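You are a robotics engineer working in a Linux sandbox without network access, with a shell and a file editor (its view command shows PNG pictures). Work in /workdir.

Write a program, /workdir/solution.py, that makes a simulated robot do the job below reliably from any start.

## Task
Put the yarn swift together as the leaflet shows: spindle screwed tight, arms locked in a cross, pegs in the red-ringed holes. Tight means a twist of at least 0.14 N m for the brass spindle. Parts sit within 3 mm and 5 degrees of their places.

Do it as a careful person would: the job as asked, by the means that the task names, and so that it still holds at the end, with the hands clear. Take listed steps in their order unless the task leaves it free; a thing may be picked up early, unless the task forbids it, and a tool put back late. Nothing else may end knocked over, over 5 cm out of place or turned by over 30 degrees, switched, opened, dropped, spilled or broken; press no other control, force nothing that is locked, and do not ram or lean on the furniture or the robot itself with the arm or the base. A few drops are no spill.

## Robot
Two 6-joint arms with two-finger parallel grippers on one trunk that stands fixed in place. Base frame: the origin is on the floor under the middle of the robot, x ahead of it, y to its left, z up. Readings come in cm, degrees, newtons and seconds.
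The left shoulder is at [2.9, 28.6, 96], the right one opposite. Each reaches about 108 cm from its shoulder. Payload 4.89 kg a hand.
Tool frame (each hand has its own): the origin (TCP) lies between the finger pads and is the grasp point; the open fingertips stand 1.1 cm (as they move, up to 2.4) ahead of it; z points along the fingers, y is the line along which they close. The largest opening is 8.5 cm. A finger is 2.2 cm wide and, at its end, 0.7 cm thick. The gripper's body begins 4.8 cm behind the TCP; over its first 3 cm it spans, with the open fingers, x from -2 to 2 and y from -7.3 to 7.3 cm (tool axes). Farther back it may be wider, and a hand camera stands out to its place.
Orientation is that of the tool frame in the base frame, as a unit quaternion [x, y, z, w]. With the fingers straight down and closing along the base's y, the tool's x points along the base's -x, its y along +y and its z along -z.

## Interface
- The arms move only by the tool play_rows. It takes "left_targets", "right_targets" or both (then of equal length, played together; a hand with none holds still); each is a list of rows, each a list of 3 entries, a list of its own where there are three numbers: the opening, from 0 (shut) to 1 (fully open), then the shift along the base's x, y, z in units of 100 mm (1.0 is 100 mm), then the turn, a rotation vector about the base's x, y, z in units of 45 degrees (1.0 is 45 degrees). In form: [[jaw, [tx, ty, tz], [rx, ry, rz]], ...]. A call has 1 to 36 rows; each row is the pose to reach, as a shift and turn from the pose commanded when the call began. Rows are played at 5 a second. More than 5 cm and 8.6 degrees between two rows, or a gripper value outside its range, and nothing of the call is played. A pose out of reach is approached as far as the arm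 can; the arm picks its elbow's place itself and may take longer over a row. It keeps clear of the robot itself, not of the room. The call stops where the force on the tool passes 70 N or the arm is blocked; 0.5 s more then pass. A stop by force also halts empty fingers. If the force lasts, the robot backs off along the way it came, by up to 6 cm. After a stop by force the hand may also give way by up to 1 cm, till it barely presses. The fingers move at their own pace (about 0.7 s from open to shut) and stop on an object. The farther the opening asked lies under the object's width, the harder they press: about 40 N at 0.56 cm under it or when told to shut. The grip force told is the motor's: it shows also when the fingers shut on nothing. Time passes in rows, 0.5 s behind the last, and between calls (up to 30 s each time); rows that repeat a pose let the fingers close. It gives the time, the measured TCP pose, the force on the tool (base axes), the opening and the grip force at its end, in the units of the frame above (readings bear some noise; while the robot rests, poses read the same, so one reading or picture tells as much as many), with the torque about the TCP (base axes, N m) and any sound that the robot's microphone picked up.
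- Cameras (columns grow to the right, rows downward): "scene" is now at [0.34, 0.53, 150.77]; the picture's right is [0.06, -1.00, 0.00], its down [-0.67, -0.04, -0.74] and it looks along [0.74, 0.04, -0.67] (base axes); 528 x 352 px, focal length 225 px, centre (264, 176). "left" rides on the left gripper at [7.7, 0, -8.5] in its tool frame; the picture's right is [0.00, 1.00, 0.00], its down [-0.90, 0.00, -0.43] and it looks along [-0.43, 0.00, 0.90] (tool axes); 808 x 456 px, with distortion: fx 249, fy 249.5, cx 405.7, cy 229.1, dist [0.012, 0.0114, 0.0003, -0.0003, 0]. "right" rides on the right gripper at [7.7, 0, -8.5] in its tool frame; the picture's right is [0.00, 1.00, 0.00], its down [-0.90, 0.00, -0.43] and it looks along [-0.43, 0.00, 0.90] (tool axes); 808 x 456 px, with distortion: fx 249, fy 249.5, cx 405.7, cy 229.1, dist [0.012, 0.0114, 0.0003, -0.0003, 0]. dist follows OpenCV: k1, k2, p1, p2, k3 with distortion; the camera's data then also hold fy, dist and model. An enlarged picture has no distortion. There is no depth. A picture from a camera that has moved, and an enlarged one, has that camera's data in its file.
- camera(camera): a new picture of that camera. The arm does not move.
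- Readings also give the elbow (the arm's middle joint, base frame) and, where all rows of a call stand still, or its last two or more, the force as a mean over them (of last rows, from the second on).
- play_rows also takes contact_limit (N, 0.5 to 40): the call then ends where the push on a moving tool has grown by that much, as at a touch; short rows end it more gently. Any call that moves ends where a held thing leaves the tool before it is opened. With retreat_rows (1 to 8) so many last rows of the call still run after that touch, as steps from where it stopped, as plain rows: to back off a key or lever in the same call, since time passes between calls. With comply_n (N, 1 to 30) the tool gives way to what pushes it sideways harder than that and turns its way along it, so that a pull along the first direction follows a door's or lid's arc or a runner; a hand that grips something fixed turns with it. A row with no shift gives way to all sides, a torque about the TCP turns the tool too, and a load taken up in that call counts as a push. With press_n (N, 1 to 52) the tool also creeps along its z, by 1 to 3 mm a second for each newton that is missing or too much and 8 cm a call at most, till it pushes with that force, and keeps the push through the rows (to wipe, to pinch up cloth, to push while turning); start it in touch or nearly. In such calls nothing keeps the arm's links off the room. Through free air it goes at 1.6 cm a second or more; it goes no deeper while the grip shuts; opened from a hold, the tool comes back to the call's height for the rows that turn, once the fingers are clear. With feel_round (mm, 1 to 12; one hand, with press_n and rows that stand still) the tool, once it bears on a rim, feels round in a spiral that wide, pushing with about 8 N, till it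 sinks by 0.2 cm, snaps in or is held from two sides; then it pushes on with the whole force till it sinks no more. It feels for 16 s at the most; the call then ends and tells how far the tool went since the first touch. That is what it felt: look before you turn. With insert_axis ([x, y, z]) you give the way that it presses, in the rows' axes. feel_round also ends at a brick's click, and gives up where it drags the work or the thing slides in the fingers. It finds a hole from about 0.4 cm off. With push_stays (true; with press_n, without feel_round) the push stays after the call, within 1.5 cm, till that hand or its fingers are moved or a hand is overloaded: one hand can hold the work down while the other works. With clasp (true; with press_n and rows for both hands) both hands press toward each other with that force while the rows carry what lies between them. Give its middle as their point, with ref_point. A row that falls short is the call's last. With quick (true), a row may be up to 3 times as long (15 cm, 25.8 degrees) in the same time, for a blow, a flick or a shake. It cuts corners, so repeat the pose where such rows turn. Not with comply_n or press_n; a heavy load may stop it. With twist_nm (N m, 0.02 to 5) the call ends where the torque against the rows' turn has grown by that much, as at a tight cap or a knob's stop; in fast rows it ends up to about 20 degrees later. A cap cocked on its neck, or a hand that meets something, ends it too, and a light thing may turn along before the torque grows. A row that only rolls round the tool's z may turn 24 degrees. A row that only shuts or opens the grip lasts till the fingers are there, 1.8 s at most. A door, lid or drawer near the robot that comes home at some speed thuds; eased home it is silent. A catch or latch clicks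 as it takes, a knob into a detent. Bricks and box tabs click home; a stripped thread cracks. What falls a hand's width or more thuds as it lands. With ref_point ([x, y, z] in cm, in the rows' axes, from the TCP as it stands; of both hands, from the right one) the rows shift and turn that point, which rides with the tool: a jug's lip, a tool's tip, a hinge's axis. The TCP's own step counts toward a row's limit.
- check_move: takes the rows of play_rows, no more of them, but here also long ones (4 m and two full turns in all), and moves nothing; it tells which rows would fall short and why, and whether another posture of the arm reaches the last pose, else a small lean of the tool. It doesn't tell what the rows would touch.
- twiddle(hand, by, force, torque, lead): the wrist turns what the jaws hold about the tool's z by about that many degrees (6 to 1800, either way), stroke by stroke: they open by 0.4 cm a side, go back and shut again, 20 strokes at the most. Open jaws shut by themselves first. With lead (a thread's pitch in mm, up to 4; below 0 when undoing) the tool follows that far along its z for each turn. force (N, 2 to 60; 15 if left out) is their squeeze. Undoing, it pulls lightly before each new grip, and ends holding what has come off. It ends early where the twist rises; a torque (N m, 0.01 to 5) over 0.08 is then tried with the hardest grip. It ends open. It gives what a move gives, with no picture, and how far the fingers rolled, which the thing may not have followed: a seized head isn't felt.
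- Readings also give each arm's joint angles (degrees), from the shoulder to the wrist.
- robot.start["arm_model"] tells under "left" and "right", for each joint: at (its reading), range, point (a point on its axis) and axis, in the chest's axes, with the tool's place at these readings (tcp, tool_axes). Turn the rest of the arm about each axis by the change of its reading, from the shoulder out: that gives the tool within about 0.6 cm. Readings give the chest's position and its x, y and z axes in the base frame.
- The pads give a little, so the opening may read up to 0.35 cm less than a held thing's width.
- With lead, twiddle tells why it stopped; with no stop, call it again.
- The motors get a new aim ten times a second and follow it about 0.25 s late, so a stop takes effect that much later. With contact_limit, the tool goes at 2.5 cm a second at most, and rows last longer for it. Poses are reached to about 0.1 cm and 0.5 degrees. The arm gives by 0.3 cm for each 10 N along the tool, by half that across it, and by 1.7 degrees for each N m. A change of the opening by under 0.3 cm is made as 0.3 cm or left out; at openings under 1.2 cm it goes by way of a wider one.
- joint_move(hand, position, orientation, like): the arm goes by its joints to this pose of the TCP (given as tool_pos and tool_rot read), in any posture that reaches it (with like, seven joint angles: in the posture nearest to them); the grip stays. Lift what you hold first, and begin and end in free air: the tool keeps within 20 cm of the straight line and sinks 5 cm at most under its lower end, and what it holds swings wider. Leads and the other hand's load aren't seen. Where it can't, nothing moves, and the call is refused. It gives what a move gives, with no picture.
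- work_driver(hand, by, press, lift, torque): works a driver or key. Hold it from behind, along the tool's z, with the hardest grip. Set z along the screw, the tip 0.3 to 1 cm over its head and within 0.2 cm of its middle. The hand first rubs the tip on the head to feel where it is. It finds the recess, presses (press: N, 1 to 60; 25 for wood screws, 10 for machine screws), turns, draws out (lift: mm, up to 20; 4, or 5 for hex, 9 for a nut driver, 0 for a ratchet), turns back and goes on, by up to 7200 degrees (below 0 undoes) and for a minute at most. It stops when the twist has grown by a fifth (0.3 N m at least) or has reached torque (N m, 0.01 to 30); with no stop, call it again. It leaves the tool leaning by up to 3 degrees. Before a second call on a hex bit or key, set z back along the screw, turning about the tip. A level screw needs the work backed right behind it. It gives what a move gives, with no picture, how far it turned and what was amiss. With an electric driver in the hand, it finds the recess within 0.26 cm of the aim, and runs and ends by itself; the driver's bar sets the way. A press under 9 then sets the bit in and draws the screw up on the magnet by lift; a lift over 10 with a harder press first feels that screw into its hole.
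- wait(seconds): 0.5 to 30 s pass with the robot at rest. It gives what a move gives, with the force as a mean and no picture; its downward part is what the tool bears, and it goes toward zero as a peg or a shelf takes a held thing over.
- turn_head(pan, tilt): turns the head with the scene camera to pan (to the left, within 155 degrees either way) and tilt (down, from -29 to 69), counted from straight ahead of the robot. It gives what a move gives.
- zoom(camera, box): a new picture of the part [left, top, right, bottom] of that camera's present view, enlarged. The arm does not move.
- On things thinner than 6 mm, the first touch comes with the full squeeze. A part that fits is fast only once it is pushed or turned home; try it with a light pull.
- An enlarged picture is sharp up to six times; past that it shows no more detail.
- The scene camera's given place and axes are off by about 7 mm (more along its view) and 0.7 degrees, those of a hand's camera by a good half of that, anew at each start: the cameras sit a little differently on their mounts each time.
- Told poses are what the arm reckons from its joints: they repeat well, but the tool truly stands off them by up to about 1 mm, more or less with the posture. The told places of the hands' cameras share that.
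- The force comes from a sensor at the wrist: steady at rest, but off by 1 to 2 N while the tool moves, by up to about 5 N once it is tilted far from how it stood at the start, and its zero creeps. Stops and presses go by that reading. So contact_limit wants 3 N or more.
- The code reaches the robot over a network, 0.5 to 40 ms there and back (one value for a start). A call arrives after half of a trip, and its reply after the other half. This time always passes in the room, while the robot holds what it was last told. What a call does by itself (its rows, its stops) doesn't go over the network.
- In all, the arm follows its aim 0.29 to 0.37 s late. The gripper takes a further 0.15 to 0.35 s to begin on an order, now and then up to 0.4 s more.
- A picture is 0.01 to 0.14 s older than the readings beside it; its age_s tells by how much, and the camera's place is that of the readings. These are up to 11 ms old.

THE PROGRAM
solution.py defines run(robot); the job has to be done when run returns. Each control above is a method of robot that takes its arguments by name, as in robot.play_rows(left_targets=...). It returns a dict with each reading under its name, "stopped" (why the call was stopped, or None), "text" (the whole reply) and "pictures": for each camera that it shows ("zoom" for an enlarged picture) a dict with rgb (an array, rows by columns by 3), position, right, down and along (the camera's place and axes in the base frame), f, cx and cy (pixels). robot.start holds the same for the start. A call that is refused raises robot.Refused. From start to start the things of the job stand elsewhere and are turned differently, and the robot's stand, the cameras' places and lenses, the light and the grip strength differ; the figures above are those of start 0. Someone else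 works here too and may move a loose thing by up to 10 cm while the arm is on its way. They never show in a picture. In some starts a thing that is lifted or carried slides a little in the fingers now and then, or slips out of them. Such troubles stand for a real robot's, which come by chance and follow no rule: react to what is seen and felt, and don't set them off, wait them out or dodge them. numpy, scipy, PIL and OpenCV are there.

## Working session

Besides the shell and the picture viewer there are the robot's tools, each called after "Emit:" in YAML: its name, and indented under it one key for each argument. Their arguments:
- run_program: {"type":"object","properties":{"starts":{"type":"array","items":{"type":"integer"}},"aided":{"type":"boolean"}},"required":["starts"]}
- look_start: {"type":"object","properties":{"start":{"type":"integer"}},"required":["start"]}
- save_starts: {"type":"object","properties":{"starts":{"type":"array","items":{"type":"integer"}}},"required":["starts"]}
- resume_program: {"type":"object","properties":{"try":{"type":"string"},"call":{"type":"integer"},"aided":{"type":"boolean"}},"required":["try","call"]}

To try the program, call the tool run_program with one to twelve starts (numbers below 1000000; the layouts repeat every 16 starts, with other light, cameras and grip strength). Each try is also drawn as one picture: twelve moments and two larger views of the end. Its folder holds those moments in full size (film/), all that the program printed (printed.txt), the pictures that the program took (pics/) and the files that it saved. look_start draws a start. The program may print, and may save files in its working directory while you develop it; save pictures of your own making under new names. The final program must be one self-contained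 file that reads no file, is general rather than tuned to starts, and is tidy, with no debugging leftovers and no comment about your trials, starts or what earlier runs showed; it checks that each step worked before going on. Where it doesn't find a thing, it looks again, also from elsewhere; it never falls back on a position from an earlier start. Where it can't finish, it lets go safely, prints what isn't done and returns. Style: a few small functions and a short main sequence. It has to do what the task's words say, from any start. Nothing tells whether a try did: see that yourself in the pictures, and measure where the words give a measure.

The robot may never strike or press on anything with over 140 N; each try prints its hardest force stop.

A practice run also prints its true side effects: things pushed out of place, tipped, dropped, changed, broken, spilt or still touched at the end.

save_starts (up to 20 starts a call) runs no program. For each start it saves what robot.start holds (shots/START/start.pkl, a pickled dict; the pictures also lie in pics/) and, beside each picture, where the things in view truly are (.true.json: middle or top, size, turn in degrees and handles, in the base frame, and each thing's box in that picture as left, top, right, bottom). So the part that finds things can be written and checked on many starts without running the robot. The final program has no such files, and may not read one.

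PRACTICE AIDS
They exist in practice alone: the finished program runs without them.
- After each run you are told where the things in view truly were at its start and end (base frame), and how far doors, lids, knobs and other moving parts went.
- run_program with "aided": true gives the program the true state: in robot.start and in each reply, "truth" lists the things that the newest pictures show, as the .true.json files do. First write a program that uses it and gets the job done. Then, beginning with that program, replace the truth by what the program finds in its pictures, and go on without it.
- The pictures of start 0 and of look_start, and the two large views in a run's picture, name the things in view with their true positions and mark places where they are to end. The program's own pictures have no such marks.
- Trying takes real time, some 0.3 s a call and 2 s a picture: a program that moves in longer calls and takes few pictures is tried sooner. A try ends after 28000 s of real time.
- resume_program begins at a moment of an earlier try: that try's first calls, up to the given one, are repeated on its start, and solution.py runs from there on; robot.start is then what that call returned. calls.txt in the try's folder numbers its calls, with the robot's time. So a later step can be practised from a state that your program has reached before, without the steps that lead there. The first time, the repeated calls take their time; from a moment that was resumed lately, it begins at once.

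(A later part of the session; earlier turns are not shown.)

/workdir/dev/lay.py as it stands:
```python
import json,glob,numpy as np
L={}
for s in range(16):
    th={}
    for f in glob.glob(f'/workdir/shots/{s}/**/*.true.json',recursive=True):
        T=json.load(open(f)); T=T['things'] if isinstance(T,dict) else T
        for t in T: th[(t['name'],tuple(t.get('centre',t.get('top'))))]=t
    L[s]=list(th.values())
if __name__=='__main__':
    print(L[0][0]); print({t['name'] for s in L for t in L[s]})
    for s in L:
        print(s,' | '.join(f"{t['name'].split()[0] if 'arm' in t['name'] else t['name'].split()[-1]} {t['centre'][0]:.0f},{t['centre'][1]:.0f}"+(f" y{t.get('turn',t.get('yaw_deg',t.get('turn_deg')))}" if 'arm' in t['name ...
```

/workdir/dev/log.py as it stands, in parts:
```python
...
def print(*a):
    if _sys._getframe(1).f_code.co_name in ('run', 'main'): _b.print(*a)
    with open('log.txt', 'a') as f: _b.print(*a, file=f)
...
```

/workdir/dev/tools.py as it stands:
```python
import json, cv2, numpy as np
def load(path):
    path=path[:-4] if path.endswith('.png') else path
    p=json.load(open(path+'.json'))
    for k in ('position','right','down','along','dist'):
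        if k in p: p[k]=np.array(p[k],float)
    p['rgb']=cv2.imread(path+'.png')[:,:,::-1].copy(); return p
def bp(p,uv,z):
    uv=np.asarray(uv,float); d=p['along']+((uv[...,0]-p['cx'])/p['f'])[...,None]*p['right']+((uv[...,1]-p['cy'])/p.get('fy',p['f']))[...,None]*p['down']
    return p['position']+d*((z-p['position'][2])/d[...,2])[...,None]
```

```bash
cd /workdir && cat src/d_bench.py src/e_grips.py
```

```text
# ---------------------------------------------------------------- the work place

STATIONS = [(80, 42), (80, 24), (82, 6)]
MORE_STATIONS = [(68, 48), (68, 26), (68, 4), (86, 56), (88, 30)]
LOOSE_KINDS = (SPINDLE, RING, PALE, DARK, PEG, LYING_PEG)
LEDGES = np.arange(-1, 8, 1.2)  # heights over the mat at which a fallen part may rest
CALIBRATION_VIEWS = [  # back, aside, up, roll, lean outwards, lean sideways
    (12, 0, 20, -90, 0, 0), (8, 0, 11, -160, 0, 0), (8, 0, 11, -80, 0, 0), (8, 0, 11, 0, 0, 0), (8, 0, 11, 80, 0, 0),
    (8, 0, 11, 160, 0, 0), (5, 7, 10, 0, 10, 15), (4, 0, 10, 0, 25, 0), (5, -7, 10, 0, 10, -15)]


class Bench:
    """Both hands, and what they know of the things on the bench."""

    def __init__(self, robot):
        self.robot, self.hands = robot, [Hand(robot, "left"), Hand(robot, "right")]
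        self.floor, self.boss = BENCH_GUESS, None
        self.loose = []  # (part, pose) of what lies about
        self.fitted = {}  # poses of spindle, ring and arms on the foot
        self.tight = False
        self.pegged = set()  # numbers of the red holes that hold a peg
        self.solid = []  # points of the peg rack, and of whatever else the fingers have met

    def other(self, hand):
        return self.hands[hand is self.hands[0]]

    def nearest(self, point):
        return min(self.hands, key=lambda hand: gap(hand.base, point))

    def seat(self, part, yaw=0, hand=None):
        """The pose of a part on the foot's axis."""
        return pose([*self.boss[:2], (hand.boss_level if hand else self.boss[2]) + part.seat], yaw * Z)

    def yaw(self, part):
        return bearing(self.fitted[part][:3, 0])

    def hole(self, number, hand=None):
        """The pose of a peg in one of the red holes."""
        return self.seat(PEG, self.yaw(PALE) + 90 * number, hand) @ pose(RED_HOLE * X)

    def obstacles(self, without=None):
        things = [(part, T) for part, T in self.loose if T is not without] + list(self.fitted.items())
        things += [(PEG, self.hole(number)) for number in self.pegged]
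        if self.boss is not None:
            things.append((FOOT, pose(self.boss)))
        return np.concatenate([np.zeros((1, 3)), *self.solid] + [at(T, part.body) for part, T in things])

    def move(self, hand, goal, alone=True):
        """Takes a hand and its load to a pose, no higher than it needs to pass over everything."""
        if alone:
            self.park(self.other(hand))
        stops, outline = [hand.pose, goal], corners(hand_boxes(hand.width))
        if hand.part:
            load = at(hand.held, hand.part.body)
            outline = np.r_[outline, load[::3]]
        if hand.part in (PALE, DARK):  # kept off the leaflet: drawn back first, and turned last
            overhang = max(at(hand.pose, load)[:, 0].max() - self.boss[0] - ARM_HALF[0], 0)
            swing = bearing(hand.outward(at(goal))) - bearing(hand.outward(at(hand.pose)))
            over = pose(at(goal), swing * Z) @ pose(-at(hand.pose)) @ hand.pose
            stops[1:1] = [pose(-overhang * X) @ hand.pose, hand.drawn_in(over)]
        swept = np.concatenate([at(T, outline) - T[2, 3] * Z for ends in zip(stops, stops[1:]) for T in hand.route(*ends)[0]])
        things = self.obstacles()
        pairs = cKDTree(swept[:, :2]).sparse_distance_matrix(cKDTree(things[:, :2]), 3.0, output_type="ndarray")
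        height = (things[pairs["j"], 2] - swept[pairs["i"], 2]).max(initial=self.floor + 2 - swept[:, 2].min())
        height += 1.5 if hand.part else 3
        for T in stops:
            hand.go(hand.drawn_in(raised(T, height - T[2, 3])) if T[2, 3] < height else T)
        hand.go(goal)

    def park(self, hand):
        if gap(at(hand.pose), at(hand.home)) > 2:
            self.move(hand, hand.home, alone=False)

    def view_from(self, hand, T, points):
        """A picture from this pose, or from as much higher and nearer as things and reach demand."""
        things = self.obstacles()
        while clearance(hand.drawn_in(T), FULL_OPENING, things) < 3:
            T = raised(T, 1)
        hand.open_to(FULL_OPENING)
        self.move(hand, hand.drawn_in(T))
        return hand.look(points)

    def overview(self, hand, stations):
        views = []
        for x, y in stations:
            T = frame([x, y * hand.sign, self.floor + 25], -Z, -X)
            T = turned(T, -8 * Y, at(T))
            views.append(self.view_from(hand, T, at(T, box_body((12, 32, 0)) + 25 * Z)))
        return views

    def inspect(self, part, guess, spread, hand=None):
        """The pose of a part from two close views, or None where it is not there."""
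        body = at(guess, part.body)
        top = np.array([*body.mean(0)[:2], body[:, 2].max()])
        hand = hand or self.nearest(top)
        out = hand.outward(top)
        views = [self.view_from(hand, hand.upright(top - 5 * out + side * np.cross(Z, out) + 8 * Z), body)
                 for side in (4, -4)]
        T, score = locate(part.shape, views, guess, spread)
        return T if score > SEEN else None

    def sits(self, part, seat, slack, hand=None):
        """Whether a close look shows a part upright and down in its seat. Foot and cross are noted anew."""
        T = self.inspect(part, seat, [0.8, 0.8, 1.0, 6, 6, 10], hand)
        if T is None or abs(T[2, 3] - seat[2, 3]) > slack or angle_between(T[:3, 2], Z) > 7:
            return False
        if part is not PEG:
            self.fitted[part], self.boss[:2] = T, at(T)[:2]
        return True

    def find_foot(self):
        views = []
        for stations, hand in product((STATIONS[2:], STATIONS[:2] + MORE_STATIONS), self.hands):
            views += self.overview(hand, stations)
            for T in search(FOOT, views, [self.floor], 1):
                self.boss = at(T)
                return
        raise Failed("the foot is not to be seen")

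    def calibrate(self, hand):
        """Works out how a hand's camera really sits, from views of the hole in the boss from all round."""
        out = hand.outward(self.boss)
        across, sights = np.cross(Z, out), []
        for back, aside, up, roll, lean, sway in CALIBRATION_VIEWS:
            T = hand.upright(self.boss - back * out + aside * across + up * Z, roll)
            view = self.view_from(hand, turned(T, -lean * across - sway * out, at(T)), self.boss + box_body((2, 2, 0)))
            T, score = locate(BOSS, [view], pose(self.boss), [2, 2, 1.5, 0, 0, 0])
            if score > SEEN:
                T, _ = locate(BOSS_HOLE, [view], T, [0.1, 0.1, 0, 0, 0, 0])
                sights.append((view.told, unit(at(inv(view.pose), at(T)))))

        def misses(x):
            off = [np.cross(ray, at(inv(told @ pose(x[3:6], x[6:])), x[:3])) for told, ray in sights]
            return np.r_[np.ravel(off) / 0.02, x[3:] / 0.45]

        fit = least_squares(misses, np.r_[self.boss, np.zeros(6)], loss="soft_l1", f_scale=2)
        if (np.linalg.norm(fit.fun[:-6].reshape(-1, 3), axis=1) < 4).sum() < len(CALIBRATION_VIEWS) - 1:
            raise Failed("the views of the foot do not agree")
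        self.boss, hand.boss_level, hand.mount_error = fit.x[:3], fit.x[2], pose(fit.x[3:6], fit.x[6:])
        self.floor = hand.boss_level - BOSS_HEIGHT

    def follow_foot(self, views):
        """Notes where the foot stands now, and how the cross is turned."""
        for T in search(FOOT, views, [self.floor], 1):
            self.boss[:2] = at(T)[:2]
        for part in self.fitted:
            self.fitted[part] = self.seat(part, self.yaw(part))
        if PALE in self.fitted:
            T, _ = locate(PALE.shape, views, self.fitted[PALE], [1, 1, 0.3, 0, 0, 90])
            yaw = self.yaw(PALE) + wrapped(bearing(T[:3, 0]) + 90 * (not is_pale(views, T)) - self.yaw(PALE), 180)
            for part in {PALE, DARK} & set(self.fitted):
                self.fitted[part] = self.seat(part, yaw + 90 * (part is DARK))

    def missing(self, part):
        """How many of a kind are neither fitted nor known to lie about."""
        known = [*self.fitted, *[PEG] * len(self.pegged), *(kind for kind, _ in self.loose)]
        return (4 if part.name == PEG.name else 1) - sum(kind.name == part.name for kind in known)

    def gather(self, views, kinds, fallen=False):
        """Notes the missing parts that the views show."""
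        for part in filter(self.missing, kinds):
            taken = [self.hole(number) for number in self.pegged] + [T for kind, T in self.loose if kind is part]
            floors, slants = (self.floor + LEDGES, part.slants) if fallen else ([self.floor], (0,))
            for T in search(part, views, floors, self.missing(part), taken + [pose(self.boss)] * (part is BLOCK), slants):
                self.loose.insert(0 if fallen else len(self.loose), (part, T))
                if part is PEG and not fallen:
                    self.solid.append(at(pose(at(T) - 0.7 * Z), BLOCK.body))

    def survey(self):
        """Looks over the bench for the foot and for all that is not on it; if need be again, from elsewhere."""
        views = [view for hand in self.hands for view in self.overview(hand, STATIONS)]
        self.follow_foot(views)
        self.pegged = {number for number in self.pegged if self.sits(PEG, self.hole(number), 1.1)}
        self.loose = []
        self.gather(views, (BLOCK, *LOOSE_KINDS))
        if any(map(self.missing, LOOSE_KINDS)):
            views += [view for hand in self.hands for view in self.overview(hand, MORE_STATIONS)]
            self.gather(views, LOOSE_KINDS)
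            self.gather(views, LOOSE_KINDS, fallen=True)


# ---------------------------------------------------------------- taking and placing

def holds(points, pitches, depth):
    """Tool poses in a part's frame, closing along its y, with a point that far ahead of the TCP.

    With no pitch the fingers point down and the camera is towards x; a pitch above zero lowers the camera.
    """
    return [pose(point, pitch * Y) @ pose(turn=180 * X) @ pose(-depth * Z) for point in points for pitch in pitches]


ARM_GRIPS = holds(np.outer((4.5, 6.5, 8.5, 10.5), -X), (0, -12, 12, -24), 1.6), 180, (0, 5, -5, 10, -10)
GRIPS = {  # holds, the step in which they can go round the part's z, skews about its x that the squeeze takes out
    SPINDLE: (holds([(0, 0, 0)], (90, 78, 102), 1.0), 10, (0,)),
    RING: (holds([(0, 0, 0)], (0, -12, -24), 1.8), 15, (0,)),
    PALE: ARM_GRIPS,
    DARK: ARM_GRIPS,
    PEG: (holds([PEG_HEAD * Z], (0, 10, 18, 26, 32, 38), 0.3), 15, (0,)),
    LYING_PEG: (holds([5 * Z], (35, 45, 55, 90), 1.5), 10, (0,)),
}
SPARE_OPENING = 1.2
TRIAL_OFFSETS = [0 * X] * 2 + [0.08 * heading(angle) for angle in (0, 180, 90, 270, 45, 225, 135, 315)]


def strain(bench, hand, T, opening, things):
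    """How awkward a tool pose is, for its lean, roll, reach and tight room."""
    lean = angle_between(T[:3, 2], -Z)
    if lean > 58:
        return np.inf
    spare, roll, forearm = hand.posture(T)
    spare = min(spare, hand.posture(raised(T, 5))[0])
    if spare < 0.5 or abs(roll) > 160 or forearm < bench.floor + 13:
        return np.inf
    return (lean / 25) ** 2 + (roll / 150) ** 2 + 0.5 / spare + 1 / (clearance(T, opening, things) + 0.1)


def plan(bench, part, T, goals, hands):
    """The easiest way to take a part at T and bring it to one of the goals, which are (cost, pose).

    Returns the hand, its pose for the grip, the part's pose in it and the goal; or None.
    """
    grips, step, skews = GRIPS[part]
    opening, things = part.width + SPARE_OPENING, bench.obstacles(without=T)
    tips, bottom = corners(hand_boxes(opening)[:1]), at(T, part.body)[:, 2].min()
    best, least = None, np.inf
    for hand, hold in product(hands, grips):
        placing, goal = min(((cost + strain(bench, hand, goal @ hold, opening, things), goal) for cost, goal in goals),
                            key=lambda option: option[0])
        placing += (hold[0, 3] / 8) ** 2
        for spin, skew in product(range(0, 360, step), skews) if placing < least else ():
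            aligned = T @ pose(turn=spin * Z) @ pose(turn=skew * X)
            lift = max(bottom + 0.12 - at(aligned @ hold, tips)[:, 2].min(), 0)
            tool = backed_off(aligned @ hold, lift)
            cost = placing + 3 * lift + abs(skew) / 8 + strain(bench, hand, tool, opening, things)
            if cost < least:
                best, least = (hand, tool, inv(tool) @ aligned, goal), cost
    return best


def free_places(bench, part, T):
    """Goals on the mat before the foot and crosswise to the arms' reach, priced by how near other things lie."""
    things, (turn, height, _) = bench.obstacles(without=T), part.rest
    goals = [pose([bench.boss[0] + x, bench.boss[1] + y, bench.floor + height], yaw * Z) @ pose(turn=turn)
             for x, y, yaw in product((-13, -10), range(-16, 17, 4), (70, -70))]
    return [(10 / (cdist(at(goal, part.body)[:, :2], things[:, :2]).min() + 0.1), goal) for goal in goals]


def take(bench, part, T, hand, tool, held):
    """Grips the part at T after a last look, lifts it and makes sure that it came along."""
    hand.open_to(part.width + SPARE_OPENING)
    bench.move(hand, backed_off(tool, 5))
    now, score = locate(part.shape, [hand.look(at(T, part.body))], T, [0.8, 0.8, 0.05, 0, 0, 3 * (part.rest[2] < 360)])
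    if score < SEEN:
        raise Failed(f"the {part.name} is no longer where it was")
    tool = now @ inv(T) @ tool
    hand.go(backed_off(tool, 3), 0.05)
    if hand.touch(tool, 5) > 0.4:
        bench.solid.append(at(hand.pose, corners(hand_boxes(hand.width)[:1])))
        raise Failed(f"something is in the way of the fingers at the {part.name}")
    hand.grip(LYING_PEG if part is PEG else part, held, part.width)
    bench.loose.pop()
    hand.go(raised(hand.pose, 2.5))
    hand.held = hand.hold()
    if np.linalg.norm(at(inv(hand.held)) - at(inv(held))) > 0.8:
        hand.touch(tool)
        let_go(hand)
        raise Failed(f"the {part.name} slid in the fingers")


def pick(bench, name, goals, hands):
    """Takes a loose part in a grip that suits one of the goals. Returns the hand and that goal."""
    index = next((i for i, (part, _) in enumerate(bench.loose) if part.name == name), None)
    if index is None:
        raise Failed(f"the {name} is not to be seen")
    part, guess = bench.loose[index]
    T = bench.inspect(part, guess, [1.2, 1.2, 0.8, part.tilt, part.tilt, 6])
    if T is None:
        raise Failed(f"the {name} is no longer where it was")
    bench.loose = bench.loose[:index] + bench.loose[index + 1:] + [(part, T)]
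    direct = plan(bench, part, T, goals, hands)
    way = direct or plan(bench, part, T, free_places(bench, part, T), bench.hands)
    if not way:
        raise Failed(f"no hand can take the {name}")
    hand, tool, held, goal = way
    take(bench, part, T, hand, tool, held)
    if not direct:
        hand.origin = goal
        raise Failed(f"the {name} has to be laid down for another grip")
    return hand, goal


def set_down(bench, hand, goal, rise, aim):
    """Lowers the held part to its goal from that far above, trying beside it where it sticks. Returns the goal.

    aim(bench, hand, goal) measures the goal and the hold anew, with the part held aside.
    """
    things = bench.obstacles()
    for offset in TRIAL_OFFSETS:
        above = raised(goal, rise) @ inv(hand.held)
        sides = [above @ pose(side * Y) for side in (4.5, -4.5)]
        bench.move(hand, hand.drawn_in(min(sides, key=lambda T: strain(bench, hand, T, hand.width, things))))
        goal = aim(bench, hand, goal)
        tool = goal @ pose(offset) @ inv(hand.held)
        hand.go(raised(tool, rise), 0.02)
        if hand.lower(raised(tool, -0.1)) and np.linalg.norm(at(hand.pose @ hand.hold()) - at(goal)) < 0.6:
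            return goal
        hand.go(raised(hand.pose, tool[2, 3] + rise - hand.pose[2, 3]))
    raise Failed(f"the {hand.part.name} does not go down into its place")


def let_go(hand):
    hand.open_to(hand.width + SPARE_OPENING)
    hand.go(hand.drawn_in(backed_off(hand.pose, 5), 0.3))


def put_back(bench, hand):
    """Lowers what the hand holds until it bears, if possible where it belongs, and lets go."""
    with suppress(Failed):
        hand.held = hand.hold()
    with suppress(Failed):
        bench.move(hand, hand.drawn_in(raised(hand.origin, 3) @ inv(hand.held)), alone=False)
    hand.lower(raised(hand.pose, bench.floor - 1.5 - at(hand.pose @ hand.held, hand.part.body)[:, 2].min()))
    let_go(hand)
```

```bash
cd /workdir && cat src/f_steps.py dev/log.py dev/ev.py dev/plan1.py
```

```text
# ---------------------------------------------------------------- the steps of the leaflet

PITCH_MM, TIGHT = 1.0, 0.22
ROUNDS = 6


def spot_on(hand, shape, point, spread, name):
    """Where one of the hand's pictures shows a round, level shape that is expected near a point."""
    T, score = locate(shape, [hand.look(point + box_body((2, 2, 0)))], pose(point), [*spread, 0, 0, 0])
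    if score < SEEN:
        raise Failed(f"the {name} is not where it was")
    return at(T)


def aim_at_boss(bench, hand, goal):
    hand.held = hand.hold()
    hole = spot_on(hand, BOSS, at(bench.seat(FOOT, 0, hand)), (0.7, 0.7, 0.05), "foot")
    return pose((hole - at(goal)) * [1, 1, 0]) @ goal


def aim_at_pin(bench, hand, goal):
    """Centres on the part that was fitted last; the dark arm is also turned across it."""
    hand.held = hand.hold()
    below = list(bench.fitted)[-1]
    guess = bench.seat(below, bench.yaw(below), hand)
    spread = [0.8, 0.8, 0.05, 0, 0, 15 * (below is PALE)]
    T, score = locate(below.shape, [hand.look(at(guess, below.body))], guess, spread)
    if score < SEEN:
        raise Failed(f"the {below.name} is not where it was")
    bench.fitted[below], bench.boss[:2] = T, at(T)[:2]
    yaw = bearing(goal[:3, 0])
    return bench.seat(hand.part, yaw + (below is PALE) * wrapped(bench.yaw(below) + 90 - yaw, 180), hand)


def aim_at_ring(bench, hand, goal):
    """The hand's own camera looks along the peg, so the other one tells its slant and depth."""
    ring = spot_on(hand, RED_RING, at(goal), (2, 2, 0.2), "red ring")
    side = bench.other(hand).look_across(np.vstack([ring, at(hand.pose @ hand.held, PEG.body)]))
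    T, score = locate(RED_RING, [side], pose(ring), [0.4, 0.4, 0, 0, 0, 0], pose(ring - at(side.pose)) @ side.pose)
    if score > SEEN:
        side.pose = pose(ring - at(T)) @ side.pose
    hand.held = hand.hold([side])
    return pose(ring - at(goal)) @ goal


def prepare(bench):
    if bench.boss is None:
        bench.find_foot()
    for hand in bench.hands:
        if hand.boss_level is None:
            bench.calibrate(hand)
    bench.survey()


def hand_over(bench, giver, taker, meeting):
    """Passes the spindle on, so that the taker holds it by the end of its pin."""
    grip = frame(at(meeting, 3.9 * Z), -meeting[:3, 2], -X)
    bench.move(giver, meeting @ inv(giver.held))
    giver.held = giver.hold()
    giver.go(meeting @ inv(giver.held), 0.05)
    taker.open_to(3)
    bench.move(taker, grip @ pose(-7 * Z), alone=False)
    try:
        if taker.touch(grip, 6) > 0.3:
            raise Failed("the hands met at the hand-over")
        taker.grip(SPINDLE, inv(taker.pose) @ meeting, 0.9)
        giver.open_to(SPINDLE.width + 2)
    finally:
        empty = giver if taker.part else taker
        empty.go(empty.pose @ pose(-8 * Z))


def catch_thread(hand):
    """Gives the spindle its first turn without letting go. Tells whether it then withstands a light pull."""
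    lever = at(hand.pose) - at(hand.pose @ hand.held)
    turns = np.outer(np.linspace(-8, -288, 36), Z)
    hand.play(pose(turn=turns)[:, :3, :3] @ lever - lever, turns, press_n=6, twist_nm=0.15)
    return hand.glide(raised(hand.pose, 1), 0.15, contact_limit=4) and hand.width > 0.5


def screwing_hand(bench):
    """The hand with the most reach to spare over the boss, unless the other one is needed to fetch the spindle."""
    able = [hand for hand in bench.hands if hand.posture(hand.upright(bench.boss + 9 * Z))[0] > 0.4]
    spindle = next((at(T) for part, T in bench.loose if part is SPINDLE), bench.boss)
    return max(able or [bench.nearest(bench.boss)], key=lambda hand: gap(hand.base, spindle))


def start_spindle(bench):
    taker = screwing_hand(bench)
    slant = taker.sign * Y
    meeting = frame(bench.boss - 5 * X - 12 * slant + 8 * Z, Z + slant, Z - slant)
    giver, _ = pick(bench, SPINDLE.name, [(0, meeting)], [bench.other(taker)])
    hand_over(bench, giver, taker, meeting)
    tip_on_boss = np.array([*bench.boss[:2], taker.boss_level - STUB_TIP])
    for _ in range(3):
        goal = frame(tip_on_boss, Z, (taker.upright(tip_on_boss, 145) @ taker.held)[:3, 0])
        set_down(bench, taker, goal, 2.0, aim_at_boss)
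        if catch_thread(taker):
            bench.fitted[SPINDLE] = bench.seat(SPINDLE)
            return let_go(taker)
    raise Failed("the thread does not catch")


def tighten_spindle(bench):
    hand = bench.nearest(bench.boss)
    T = bench.inspect(SPINDLE, raised(bench.seat(SPINDLE), 0.4), [0.5, 0.5, 0.8, 2, 2, 0], hand)
    if T is None:
        del bench.fitted[SPINDLE]
        raise Failed("the spindle does not stand in the foot")
    bench.boss[:2] = at(T)[:2]
    grip = hand.upright(at(T) + 1.9 * Z)
    hand.open_to(SPINDLE.width + SPARE_OPENING)
    bench.move(hand, raised(grip, 5.5))
    if hand.touch(grip) > 0.3:
        raise Failed("something is in the way of the fingers at the knob")
    for _ in range(5):
        room = hand.pose[2, 3] - FINGERTIP - hand.boss_level - 0.15
        turn = float(np.clip(3600 * room / PITCH_MM, 180, 1800))
        stop = hand.read(bench.robot.twiddle(hand=hand.side, by=turn, force=20, torque=TIGHT, lead=PITCH_MM))["stopped"]
        if stop or turn < 1800:
            break
    let_go(hand)
    if "torque asked" not in (stop or "") or not bench.sits(SPINDLE, bench.seat(SPINDLE, 0, hand), 0.2, hand):
        raise Failed("the spindle is not tight on the boss")
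    bench.tight = True


def places(bench, part, yaw):
    """The poses that the part may have once fitted, with the pale arm at this yaw; for a peg, in the first hole."""
    if part is DARK:
        return [bench.seat(DARK, yaw + turn) for turn in (90, -90)]
    seat = bench.seat(part, yaw) @ pose(RED_HOLE * X * (part is not RING))
    return [seat @ pose(turn=spin * Z) for spin in range(0, 360, 15)]


def cross_goals(bench):
    """Poses for the pale arm, priced by how near they come to loose parts and how hard they make the later steps."""
    others = np.concatenate([np.zeros((1, 3))] + [at(T, kind.body) for kind, T in bench.loose if kind in (DARK, PEG)])

    def effort(part, yaw):
        hand = bench.nearest(np.mean([at(T) for kind, T in bench.loose if kind is part] or [bench.boss], 0))
        return min(10, *(strain(bench, hand, T @ hold, FULL_OPENING, others[:1]) + (hold[0, 3] / 8) ** 2
                         for T in places(bench, part, yaw) for hold in GRIPS[part][0]))

    goals = []
    for yaw in range(0, 180, 10):
        room = cdist(at(bench.seat(PALE, yaw), PALE.body)[:, :2], others[:, :2]).min()
        cost = 3 * max(2.5 - room, 0) + effort(DARK, yaw) + max(effort(PEG, yaw + turn) for turn in range(0, 360, 90))
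        goals += [(cost, bench.seat(PALE, yaw + end)) for end in (0, 180)]
    return goals


def slip_on(bench, part):
    """Puts the ring or an arm over the pin."""
    goals = cross_goals(bench) if part is PALE else [(0, T) for T in places(bench, part, bench.yaw(PALE) if part is DARK else 0)]
    hand, goal = pick(bench, part.name, goals, bench.hands)
    rise = SPINDLE.seat + PIN_TOP + 1 - part.seat - part.body[:, 2].min()
    bench.fitted[part] = set_down(bench, hand, bench.seat(part, bearing(goal[:3, 0]), hand), rise, aim_at_pin)
    let_go(hand)
    if not bench.sits(part, bench.fitted.pop(part), 0.4, hand):
        raise Failed(f"the {part.name} does not sit in its place")


def set_peg(bench):
    """Puts a peg into the empty red hole that is farthest off."""
    number = max(set(range(4)) - bench.pegged, key=lambda n: gap(at(bench.hole(n)), bench.hands[0].base))
    goals = [(0, T) for T in places(bench, PEG, bench.yaw(PALE) + 90 * number)]
    hand, goal = pick(bench, PEG.name, goals, bench.hands)
    seat = set_down(bench, hand, raised(goal, hand.boss_level - bench.boss[2]), 2.6, aim_at_ring)
    bench.pegged.add(number)
    let_go(hand)
    if not bench.sits(PEG, seat, 1.1, hand):
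        bench.pegged.remove(number)
        raise Failed("the peg does not stand in its hole")


def tidy_up(bench):
    """Takes both hands away, the empty one first, and puts back what the other still holds."""
    for hand in sorted(bench.hands, key=lambda hand: hand.part is not None):
        if hand.part and hand.width > 0.5:
            put_back(bench, hand)
        hand.open_to(hand.width + SPARE_OPENING)
        bench.park(hand)


def steps_left(bench):
    """What is still to do, in the leaflet's order, as (words, function, further arguments)."""
    steps = [(SPINDLE in bench.fitted, "set the spindle into the foot", start_spindle, []),
             (bench.tight, "screw the spindle tight", tighten_spindle, [])]
    steps += [(part in bench.fitted, f"put on the {part.name}", slip_on, [part]) for part in (RING, PALE, DARK)]
    steps += [(len(bench.pegged) > n, f"set peg {n + 1} of 4", set_peg, []) for n in range(4)]
    return [step for done, *step in steps if not done]


def run(robot):
    bench = Bench(robot)
    for _ in range(ROUNDS):
        try:
            if not steps_left(bench):
                break
            prepare(bench)
            for _, step, arguments in steps_left(bench):
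                step(bench, *arguments)
        except (Failed, robot.Refused) as trouble:
            print(f"Looking again, since {trouble}")
        with suppress(Failed, robot.Refused):
            tidy_up(bench)
    for words, _, _ in steps_left(bench):
        print("Not done:", words)


# ---- development logging
import time as _time, sys as _sys, pickle as _pickle
np.set_printoptions(precision=2, suppress=True, linewidth=200)
_n = [0]; _last = {}
import builtins as _b
def print(*a):
    if _sys._getframe(1).f_code.co_name in ('run', 'main'): _b.print(*a)
    with open('log.txt', 'a') as f: _b.print(*a, file=f)
def _rgb(view):
    c = view.colour; l, a, b = c[..., 0], c[..., 1] / 1.5, c[..., 2] / 1.2
    g = l - (a - b) / 3
    return np.uint8(np.clip(np.exp(np.dstack([g - b, g, g + a])) - 25, 0, 255))
def _name(shape):
    for k, v in globals().items():
        if v is shape or (isinstance(v, Part) and v.shape is shape): return k
_locate = locate
def locate(shape, views, guess, spread, axes=None):
    T, s = _locate(shape, views, guess, spread, axes)
    who = _sys._getframe(1).f_code.co_name
    if who in ('search',) or (who == 'calibrate' and s > 0.45): return T, s
    _n[0] += 1
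    A = np.eye(4) if axes is None else axes
    print(f"  #{_n[0]} t{_last.get('t')} {who} {_name(shape)} score {s:.2f} at {at(T)} moved {A[:3,:3].T@(at(T)-at(guess))} turned {A[:3,:3].T@turn_between(guess,T)} pics {[v.no for v in views]}")
    ims = []
    for view in views[:2]:
        img = _rgb(view)
        pts, px, nr, sh = (a[0] for a in view.trace(shape, T[None]))
        sh = sh & ~shape.hidden(pts, at(inv(T), at(view.pose)))
        for p, n in zip(px[sh], nr[sh]):
            t = np.array([n[1], -n[0]]) * 2
            cv2.line(img, tuple(np.int32((p - t) * 16)), tuple(np.int32((p + t) * 16)), (255, 0, 255), 1, cv2.LINE_AA, 4)
        cv2.putText(img, f"{_n[0]} {who} {_name(shape)} {s:.2f}", (5, 28), 0, 1.0, (0, 255, 255), 2)
        ims.append(img)
    cv2.imwrite(f"fit{_n[0]:03d}.jpg", ims[-1], [1, 85])
    with open('fits.pkl', 'ab') as f:
        _pickle.dump((_n[0], who, _name(shape), [(v.no, v.err) for v in views], guess, spread, axes, T, s), f)
    return T, s
_vinit = View.__init__; _pics = [0]
def _init(self, picture, err):
    _vinit(self, picture, err); _pics[0] += 1; self.no, self.err = _pics[0], err
View.__init__ = _init
_read = Hand.read
def _rd(self, reply):
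    _last['t'] = reply.get('t'); r = _read(self, reply)
    if reply.get('stopped'):
        print(f"  t{reply.get('t')} {self.side} STOP at {at(self.pose)} w {self.width} F {reply[self.side+'_force']} T {reply[self.side+'_ft_torque']}: {reply['stopped'][:150]}")
    for line in reply.get('text', '').split('\n'):
        if any(k in line for k in ('sound', 'heard', 'rolled', 'first touch', 'short')): print('     ', line[:200])
    return r
Hand.read = _rd
def _wrap(owner, name, show):
    f = owner[name] if isinstance(owner, dict) else getattr(owner, name)
    def g(*a, **k):
        t = _time.process_time(); r = f(*a, **k)
        print(f"  t{_last.get('t')} {name} ({_time.process_time()-t:.1f}s): {show(a, r)}"); return r
    g.__name__ = name
    if isinstance(owner, dict): owner[name] = g
    else: setattr(owner, name, g)
_wrap(Bench, 'survey', lambda a, r: f"boss {a[0].boss} " + ' '.join(f"{p.name}{at(T)}" for p, T in a[0].loose))
_wrap(Bench, 'calibrate', lambda a, r: f"{a[1].side} boss {a[0].boss} err {at(a[1].mount_error)} {turn_between(np.eye(4),a[1].mount_error)}")
_wrap(Hand, 'touch', lambda a, r: f"{a[0].side} short {r:.2f} at {at(a[0].pose)} miss {at(a[0].pose)-at(a[1])}")
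_wrap(Hand, 'grip', lambda a, r: f"{a[0].side} {a[1].name} width {a[0].width}")
_wrap(Hand, 'lower', lambda a, r: f"{a[0].side} {r} rest {a[0].pose[2,3]-a[1][2,3]:.2f}")
_wrap(globals(), 'plan', lambda a, r: 'none' if r is None else f"{a[1].name} {r[0].side} tool {at(r[1])} z {r[1][:3,2]} posture {np.array(r[0].posture(r[1]))} held {at(r[2])} clear {clearance(r[1],a[1].width+1.2,a[0].obstacles(a[2])):.1f}" + ('' if r[3] is None else f" goal {at(r[3])} yaw {bearing(r[3][:3,0]):.0f} posture {np.array(r[0].posture(r[3]@inv(r[2])))}"))
def _announce(name):
    f = globals()[name]
    def g(bench, *a):
        print(f"== t{_last.get('t')} cpu {_time.process_time():.0f} {name} {[getattr(x,'name',x) for x in a]}")
        return f(bench, *a)
    globals()[name] = g
for _k in ('prepare', 'start_spindle', 'tighten_spindle', 'slip_on', 'set_peg', 'tidy_up'): _announce(_k)
import sys,re,glob
for d in sorted(glob.glob('/workdir/runs/%s_*'%sys.argv[1]),key=lambda d:int(d.split('start')[-1])):
    out=d.split('start')[-1]+':'
    for l in open(d+'/log.txt'):
        if l.startswith('=='):
            w=l.split(); out+=' |'+{'prepare':'P','start_spindle':'S','tighten_spindle':'T','slip_on':w[-2][2:3] if len(w)>6 else '?','set_peg':'g','tidy_up':'u'}[w[4]]
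        elif ' lower (' in l: out+=' '+l.split()[-1]+('' if 'True' in l else '!')+(f'({first})' if float(first)>0.3 else '')
        elif ' touch (' in l: first=l.split()[5]
        elif not l.startswith(' ') or 'out of reach' in l or ('STOP' in l and not any(k in l for k in ('as much as was asked','it sank','torque asked'))):
            out+=' ['+re.sub(r'F \[.*\]:','',l.strip()).replace('Looking again, since ','')[:150]+']'
    print(out)
from lab import *
from lay import L
class R:
    def __init__(s,n): s.start=pickle.load(open(f'/workdir/shots/{n}/start.pkl','rb'))
for n in range(16):
    b=Bench(R(n)); T=L[n]; b.floor=75.1
    b.boss=np.array(tr(T,'bearing')[0]['centre'])+[4,31.5,1.8]
    for h in b.hands: h.boss_level=78.1
    arms={p:pose(tr(T,nm)[0]['centre'],tr(T,nm)[0]['yaw']*Z) for p,nm in ((PALE,'pale'),(DARK,'dark'))}
    pegs=[pose(b.boss+[-5,20.6+4.8*k,-1.2]) for k in range(4)]
    b.loose=list(arms.items())+[(PEG,P) for P in pegs]; b.solid=[at(pose(at(P)-0.7*Z),BLOCK.body) for P in pegs]+[at(pose(b.boss+[-4,-23,-2.3]),BLOCK.body)]
    b.fitted={SPINDLE:b.seat(SPINDLE),RING:b.seat(RING)}
    t=time.time(); G=cross_goals(b); out=f"{n} {b.boss[:2]} {time.time()-t:.1f}s"
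    try:
        for p in (PALE,DARK):
            h,tool,held,goal=plan(b,p,arms[p],G if p is PALE else [(0,x) for x in places(b,DARK,b.yaw(PALE))],b.hands)
            out+=f" | {h.side[0]} x{held[0,3]:.1f} yaw {bearing(goal[:3,0]):.0f} sp {h.posture(tool)[0]:.1f}/{h.posture(goal@inv(held))[0]:.1f} roll {h.posture(goal@inv(held))[1]:.0f} cl {clearance(tool,4.4,b.obstacles(arms[p])):.1f}"
            b.loose=[x for x in b.loose if x[0] is not p]; b.fitted[p]=goal
        for k in range(4):
            number=max(set(range(4))-b.pegged,key=lambda n: gap(at(b.hole(n)),b.hands[0].base))
            h,tool,held,goal=plan(b,PEG,pegs[k],[(0,x) for x in places(b,PEG,b.yaw(PALE)+90*number)],b.hands)
            out+=f" {h.side[0]}{angle_between(held[:3,2],-Z):.0f}({h.posture(goal@inv(held))[0]:.0f})"
            b.loose=[x for x in b.loose if x[1] is not pegs[k]]; b.pegged.add(number)
    except Failed as e: out+=' FAIL '+str(e)
    print(out)
```

View /workdir/start0/pics/000_scene.png

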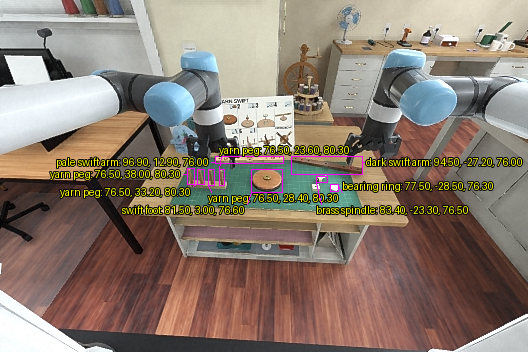

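```bash
cd /workdir && cat dev/lab.py dev/lay.py; python3 dev/ev.py 022; ls runs | tail -15; cd dev; python3 - <<'E'
from lab import *
from lay import L
for n in range(16):
    T=L[n]
    print(n, [(t['name'][:10], np.round(t.get('centre',t.get('top')),1).tolist(), round(t.get('yaw',0))) for t in (T if isinstance(T,list) else T.get('things',T)) if any(k in t['name'] for k in ('spindle','bearing','foot'))])
E
```

```text
import sys,pickle,glob,time
sys.path.insert(0,'/workdir/dev'); sys.path.insert(0,'/workdir')
import os
_src=''.join(open(f).read() for f in sorted(glob.glob('/workdir/src/*.py')))
exec(compile(_src,'sol','exec'))
np.set_printoptions(precision=3,suppress=True,linewidth=170)
def tr(T,name):
    T=T['things'] if isinstance(T,dict) else T
    return [t for t in T if name in t['name']]
def rgb_of(view):
    c=view.colour; l,a,b=c[...,0],c[...,1]/1.5,c[...,2]/1.2
    g=l-(a-b)/3
    return np.uint8(np.clip(np.exp(np.dstack([g-b,g,g+a]))-25,0,255))
def draw(view,items,img=None,text=''):
    img=rgb_of(view) if img is None else img
    for shape,T in items:
        pts,px,nr,sh=(a[0] for a in view.trace(shape,T[None]))
        sh=sh&~shape.hidden(pts,at(inv(T),at(view.pose)))
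        for p,n in zip(px[sh],nr[sh]):
            t=np.array([n[1],-n[0]])*2
            cv2.line(img,tuple(np.int32((p-t)*16)),tuple(np.int32((p+t)*16)),(255,0,255),1,cv2.LINE_AA,4)
    cv2.putText(img,text,(5,22),0,0.7,(0,255,255),2)
    return img
def sheet(ims,out,cols=3,scale=0.66):
    ims=[cv2.resize(i,(int(808*scale),int(455*scale)),interpolation=cv2.INTER_AREA) for i in ims]
    while len(ims)%cols: ims.append(ims[0]*0)
    cv2.imwrite(out,np.vstack([np.hstack(ims[i:i+cols]) for i in range(0,len(ims),cols)]))
import json,glob,numpy as np
L={}
for s in range(16):
    th={}
    for f in glob.glob(f'/workdir/shots/{s}/**/*.true.json',recursive=True):
        T=json.load(open(f)); T=T['things'] if isinstance(T,dict) else T
        for t in T: th[(t['name'],tuple(t.get('centre',t.get('top'))))]=t
    L[s]=list(th.values())
if __name__=='__main__':
    print(L[0][0]); print({t['name'] for s in L for t in L[s]})
    for s in L:
        print(s,' | '.join(f"{t['name'].split()[0] if 'arm' in t['name'] else t['name'].split()[-1]} {t['centre'][0]:.0f},{t['centre'][1]:.0f}"+(f" y{t.get('turn',t.get('yaw_deg',t.get('turn_deg')))}" if 'arm' in t['name'] else '') for t in sorted(L[s],key=lambda t:t['name']) if 'peg' not in t['name']))
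1: |P |S 0.05 |T |b 0.12 |p 0.11(3.02) 0.09(2.90) |d 0.05(2.05) |g -0.01 |g 0.04 |g -0.02 |g -0.04 |u
2: |P |S 0.07 |T |b 0.18 |p 0.05(2.93) |d 0.02(2.06) |g 0.06 |g 0.08 |g 0.02(0.59) |g -0.00 |u
4: |P |S 0.05 |T |b 0.12 |p 0.08 |d 0.04 |g 0.04 |g 0.05 |g -0.01 |g 0.00 |u
5: |P |S 0.07 |T |b 0.14(3.67) |p 0.13 |d 0.05(1.99) |g 0.08 |g [t704.6 left STOP at [83.7  21.21 96.35] w 0.0  stopped in row 12 (left hand): the held thing left the tool; the commanded pose is now the measured one] [the left hand was stopped on its way] |u |P |g -0.00 |g 0.03 |g 0.02 0.07 0.19(0.34) [the peg does not stand in its hole] |u |P |g [something is in the way of the fingers at the peg] |u |P |g [the peg is no longer where it was] |u |P |g [something is in the way of the fingers at the peg] |u |P |g [something is in the way of the fingers at the peg] |u [Not done: set peg 4 of 4]
6: |P |S 0.04 |T |b 0.12(3.66) |p 0.11 |d 0.01 |g -0.03 |g 0.02 |g 0.05 |g 0.01 |u
7: |P |S 0.09 |T |b 0.09 |p 0.17 0.15 |d 0.07 |g -0.05 |g -0.02 |g -0.07 |g 0.02 |u
8: |P |S [the right hand does not get there] |u |P |S [the fingers did not close on the spindle] |u |P |S [the fingers did not close on the spindle] |u |P |S [the fingers did not close on the spindle] |u |P |S [the right hand does not get there] |u |P |S [the fingers did not close on the spindle] |u [Not done: set the spindle into the foot] [Not done: screw the spindle tight] [Not done: put on the bearing ring] [Not done: put on the pale arm] [Not done: put on the dark arm] [Not done: set peg 1 of 4] [Not done: set peg 2 of 4] [Not done: set peg 3 of 4] [Not done: set peg 4 of 4]
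9: |P |S [left hand out of reach, approached as far as the arm can: row 29 (row 29: the arm would meet the other arm; short by 1.4 cm and 2.0 degrees)] [left hand out of reach, approached as far as the arm can: row 1 (row 1: the arm would meet the other arm; short by 1.0 cm and 1.0 degrees)] [the left hand does not get there] |u |P |S [left hand out of reach, approached as far as the arm can: row 29 (row 29: the arm would meet the other arm; short by 0.6 cm and 1.0 degrees)] [left hand out of reach, approached as far as the arm can: row 1 (row 1: the arm would meet the other arm; short by 0.8 cm and 1.0 degrees)] [the left hand does not get there] |u |P |S [left hand out of reach, approached as far as the arm can: row 29 (row 29: the arm would meet the other arm; short by 1.1 cm and 2.0 degrees)] [left hand out of reach, approached as far as the arm can: row 1 (row 1: the arm would meet the other arm; short by 0.9 cm and 1.0 degrees)] [the left hand does not get there] |u |P |S [left hand out of reach, approached as far as the arm can: row 29 (row 29: the arm would meet the other arm; short by 1.5 cm and 2.0 degrees)] [left hand out of reach, approached as far as the arm can: row 1 (row 1: the arm would meet the other arm; short by 1.0 cm and 1.0 degrees)] [the left hand does not get there] |u |P |S [left hand out of reach, approached as far as the arm can: row 32 (row 32: the arm would meet the other arm; short by 0.8 cm and 1.0 degrees)] [left hand out of reach, approached as far as the arm can: row 1 (row 1: the arm would meet the other arm; short by 0.5 cm and 1.0 degrees)] [the left hand does not get there] |u |P |S [left hand out of reach, approached as far as the arm can: row 29 (row 29: the arm would meet the other arm; short by 1.4 cm and 2.0 degrees)] [left hand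 out of reach, approached as far as the arm can: row 1 (row 1: the arm would meet the other arm; short by 0.9 cm and 1.0 degrees)] [the left hand does not get there] |u [Not done: set the spindle into the foot] [Not done: screw the spindle tight] [Not done: put on the bearing ring] [Not done: put on the pale arm] [Not done: put on the dark arm] [Not done: set peg 1 of 4] [Not done: set peg 2 of 4] [Not done: set peg 3 of 4] [Not done: set peg 4 of 4]
10: |P |S 0.04 |T |b 0.14 |p 0.12 |d 0.77!(0.93) 0.08(1.97) |g -0.02 |g 0.10(0.63) |g -0.01 |g -0.02 |u
12: |P |S [something is in the way of the fingers at the spindle] |u |P |S 0.08 |T |b 0.11(3.72) |p 0.15(2.92) |d 0.63!(0.91) 0.05(1.07) |g -0.01 |g 0.00 |g 0.01 |g 0.11(0.42) |u
13: |P |S 0.09 |T |b 0.12 |p 0.06(2.93) |d 0.08 |g 0.02 |g 0.06 |g 0.03 |g -0.01 |u
16: |P |S 0.06 |T |b 0.13(3.71) |p 0.11 |d 0.86!(0.95) 0.04(2.00) |g 0.05 |g 0.00 |g -0.03 |g 0.04 |u
019_start9
020_start15
021_start15
022_start1
022_start10
022_start12
022_start13
022_start16
022_start2
022_start4
022_start5
022_start6
022_start7
022_start8
022_start9
0 [('bearing ri', [77.5, -28.5, 76.3], -90), ('brass spin', [83.4, -23.3, 76.5], -53), ('swift foot', [81.5, 3.0, 76.6], -90)]
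1 [('bearing ri', [77.5, -38.5, 76.3], -90), ('brass spin', [73.6, -19.1, 76.5], 28), ('swift foot', [81.5, -7.0, 76.6], -90)]
2 [('bearing ri', [77.5, -23.5, 76.3], -90), ('brass spin', [78.6, -18.2, 76.7], -114), ('swift foot', [81.5, 8.0, 76.6], -90)]
3 [('bearing ri', [77.5, -33.5, 76.3], -90), ('brass spin', [80.6, -16.7, 76.5], -37)]
4 [('bearing ri', [77.5, -23.5, 76.3], -90), ('brass spin', [81.8, -15.4, 76.5], -124), ('swift foot', [81.5, 8.0, 76.6], -90)]
5 [('bearing ri', [77.5, -28.5, 76.3], -90), ('brass spin', [85.3, -25.0, 76.5], 48)]
6 [('bearing ri', [77.5, -33.5, 76.3], -90), ('brass spin', [72.3, -28.2, 76.5], 52)]
7 [('bearing ri', [77.5, -23.5, 76.3], -90), ('brass spin', [75.4, -6.3, 76.5], 78)]
8 [('bearing ri', [77.5, -33.5, 76.3], -90), ('brass spin', [86.4, -27.9, 76.5], 159), ('swift foot', [81.5, -2.0, 76.6], -90)]
9 [('bearing ri', [82.5, -33.5, 76.3], -90), ('brass spin', [77.6, -24.7, 76.5], -47), ('swift foot', [86.5, -2.0, 76.6], -90)]
10 [('bearing ri', [77.5, -23.5, 76.3], -90), ('brass spin', [86.2, -15.0, 76.5], 63)]
11 [('bearing ri', [82.5, -23.5, 76.3], -90), ('brass spin', [88.7, -3.3, 76.5], -3)]
12 [('bearing ri', [77.5, -18.5, 76.3], -90), ('brass spin', [80.5, 2.2, 76.5], -127), ('swift foot', [81.5, 13.0, 76.6], -90)]
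13 [('bearing ri', [77.5, -18.5, 76.3], -90), ('brass spin', [87.1, -8.0, 76.5], -140), ('swift foot', [81.5, 13.0, 76.6], -90)]
14 [('bearing ri', [77.5, -28.5, 76.3], -90), ('brass spin', [78.8, -8.1, 76.5], 60), ('swift foot', [81.5, 3.0, 76.6], -90)]
15 [('bearing ri', [77.5, -28.5, 76.3], -90), ('brass spin', [73.9, -21.8, 76.5], 11), ('swift foot', [81.5, 3.0, 76.6], -90)]
```

```bash
cd /workdir && cat dev/fits.py; grep -n -A4 ' lower (' runs/022_start5/log.txt | tail -42 | cut -c1-220
```

```text
from lab import *
from tools import load
def fits(run):
    d='/workdir/runs/'+run; fs=sorted(glob.glob(d+'/pics/*zoom*.png')); out={}
    with open(d+'/fits.pkl','rb') as f:
        while True:
            try: n,who,name,vs,guess,spread,axes,T,s=pickle.load(f)
            except EOFError: break
            out[n]=dict(n=n,who=who,name=name,vs=vs,guess=guess,spread=spread,axes=axes,T=T,s=s,fs=fs)
    return out
def views_of(F): return [View(load(F['fs'][no-1]),err) for no,err in F['vs']]
def shape_of(F):
    o=globals()[F['name']]; return getattr(o,'shape',o)
def big(view,items,box,k=3):
    img=rgb_of(view); x0,y0,x1,y1=box
    img=cv2.resize(img[y0:y1,x0:x1],None,fx=k,fy=k,interpolation=cv2.INTER_CUBIC)
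    for shape,T in items:
        pts,px,nr,sh=(a[0] for a in view.trace(shape,T[None])); sh=sh&~shape.hidden(pts,at(inv(T),at(view.pose)))
        for p,n in zip(px[sh],nr[sh]):
            p=(p-[x0,y0]+0.5)*k-0.5; t=np.array([n[1],-n[0]])*4
            cv2.line(img,tuple(np.int32((p-t)*16)),tuple(np.int32((p+t)*16)),(255,0,255),1,cv2.LINE_AA,4)
    return img
--
78:  t585.9 lower (0.0s): right True rest 0.05
79-  #41 t585.9 hold DARK score 0.50 at [81.59  2.76 81.68] moved [-0.26 -0.04 -0.27] turned [-0.01  0.69 -0.2 ] pics [62]
80-  #42 t585.9 hold DARK score 0.52 at [81.61  2.7  81.67] moved [-0.31 -0.04 -0.27] turned [-0.01 -2.49  0.23] pics [62]
81-  #43 t600.7 inspect DARK score 0.59 at [81.51  3.02 81.45] moved [-0.02  0.02  0.02] turned [-0.08  0.18  0.1 ] pics [63, 64]
82-== t600.7 cpu 53 set_peg []
--
95:  t656.8 lower (0.0s): right True rest 0.08
96-  #52 t656.8 hold LYING_PEG score 0.53 at [85.86 -8.69 82.31] moved [-0.03 -0.01  0.08] turned [ 0.06  0.45 -0.02] pics [72]
97-  #53 t656.8 hold LYING_PEG score 0.49 at [85.76 -8.74 83.49] moved [-0.27 -0.02 -1.08] turned [ 0.19  1.5  -0.06] pics [72]
98-  #54 t668.6 inspect PEG score 0.76 at [85.89 -8.71 82.27] moved [ 0.07  0.02 -0.12] turned [ 0.05 -0.24  3.96] pics [73, 74]
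99-== t668.6 cpu 58 set_peg []
--
128:  t805.8 lower (0.0s): left True rest -0.00
129-  #69 t805.8 hold LYING_PEG score 0.50 at [93.33  7.27 82.02] moved [-0.03  0.01  0.09] turned [-0.09  0.29  0.03] pics [94]
130-  #70 t805.8 hold LYING_PEG score 0.47 at [94.18  6.88 83.85] moved [-1.47  0.03 -1.38] turned [ -0.21 -14.18   0.04] pics [94]
131-  #71 t817.9 inspect PEG score 0.68 at [93.27  7.29 82.1 ] moved [ 0.01  0.03 -0.09] turned [-0.08 -0.1   0.01] pics [95, 96]
132-== t817.9 cpu 80 set_peg []
--
145:  t858.1 lower (0.0s): left True rest 0.03
146-  #80 t858.1 hold LYING_PEG score 0.50 at [69.82 -1.48 82.16] moved [ 0.01 -0.08 -0.02] turned [0.17 0.15 0.  ] pics [104]
147-  #81 t858.1 hold LYING_PEG score 0.47 at [69.4  -1.29 83.29] moved [ 0.47 -0.08 -1.15] turned [ 0.17  8.4  -0.01] pics [104]
148-  #82 t869.5 inspect PEG score 0.68 at [69.87 -1.48 82.08] moved [ 0.08 -0.14 -0.13] turned [-0.11 -0.1   4.9 ] pics [105, 106]
149-== t869.5 cpu 85 set_peg []
--
162:  t913.6 lower (0.0s): left True rest 0.02
163-  #91 t913.6 hold LYING_PEG score 0.42 at [75.8  14.11 82.21] moved [-0.04 -0.01 -0.02] turned [ 0.02  0.47 -0.03] pics [114]
164-  #92 t913.6 hold LYING_PEG score 0.48 at [78.1  13.76 83.21] moved [-2.2   0.05  1.3 ] turned [ -0.14 -19.18   0.1 ] pics [114]
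165-  #93 t920.0 spot_on RED_RING score 0.75 at [75.75 14.14 82.28] moved [-0.09  0.02  0.03] turned [0. 0. 0.] pics [115]
166-  #94 t920.0 aim_at_ring RED_RING score 0.28 at [75.33 14.35 82.37] moved [ 0.47  0.1  -0.  ] turned [ 0.  0. -0.] pics [116]
--
170:  t927.8 lower (0.0s): left True rest 0.07
171-  #97 t927.8 hold LYING_PEG score 0.40 at [75.58 14.22 82.11] moved [ 0.24  0.02 -0.11] turned [-0.05  2.48  0.05] pics [118]
172-  #98 t927.8 hold LYING_PEG score 0.47 at [78.19 13.82 83.3 ] moved [-2.27  0.07  1.35] turned [ -0.13 -22.28   0.06] pics [118]
173-  #99 t934.3 spot_on RED_RING score 0.76 at [75.76 14.22 82.3 ] moved [0.01 0.08 0.02] turned [0. 0. 0.] pics [119]
174-  #100 t934.3 aim_at_ring RED_RING score 0.30 at [75.53 14.38 82.45] moved [0.27 0.16 0.  ] turned [ 0.  0. -0.] pics [120]
--
179:  t943.6 lower (0.0s): left True rest 0.19
180-  #103 t943.6 hold LYING_PEG score 0.58 at [75.71 14.29 82.42] moved [ 0.02  0.08 -0.03] turned [-0.2   0.06  0.19] pics [122]
181-  #104 t943.6 hold LYING_PEG score 0.56 at [76.48 14.22 82.17] moved [-0.22  0.13  0.74] turned [-0.4  -3.05  0.39] pics [122]
182-  #105 t957.4 inspect PEG score 0.17 at [75.97 14.34 81.59] moved [ 0.21  0.11 -0.7 ] turned [ 5.35 -5.58 -0.  ] pics [123, 124]
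183-Looking again, since the peg does not stand in its hole
```

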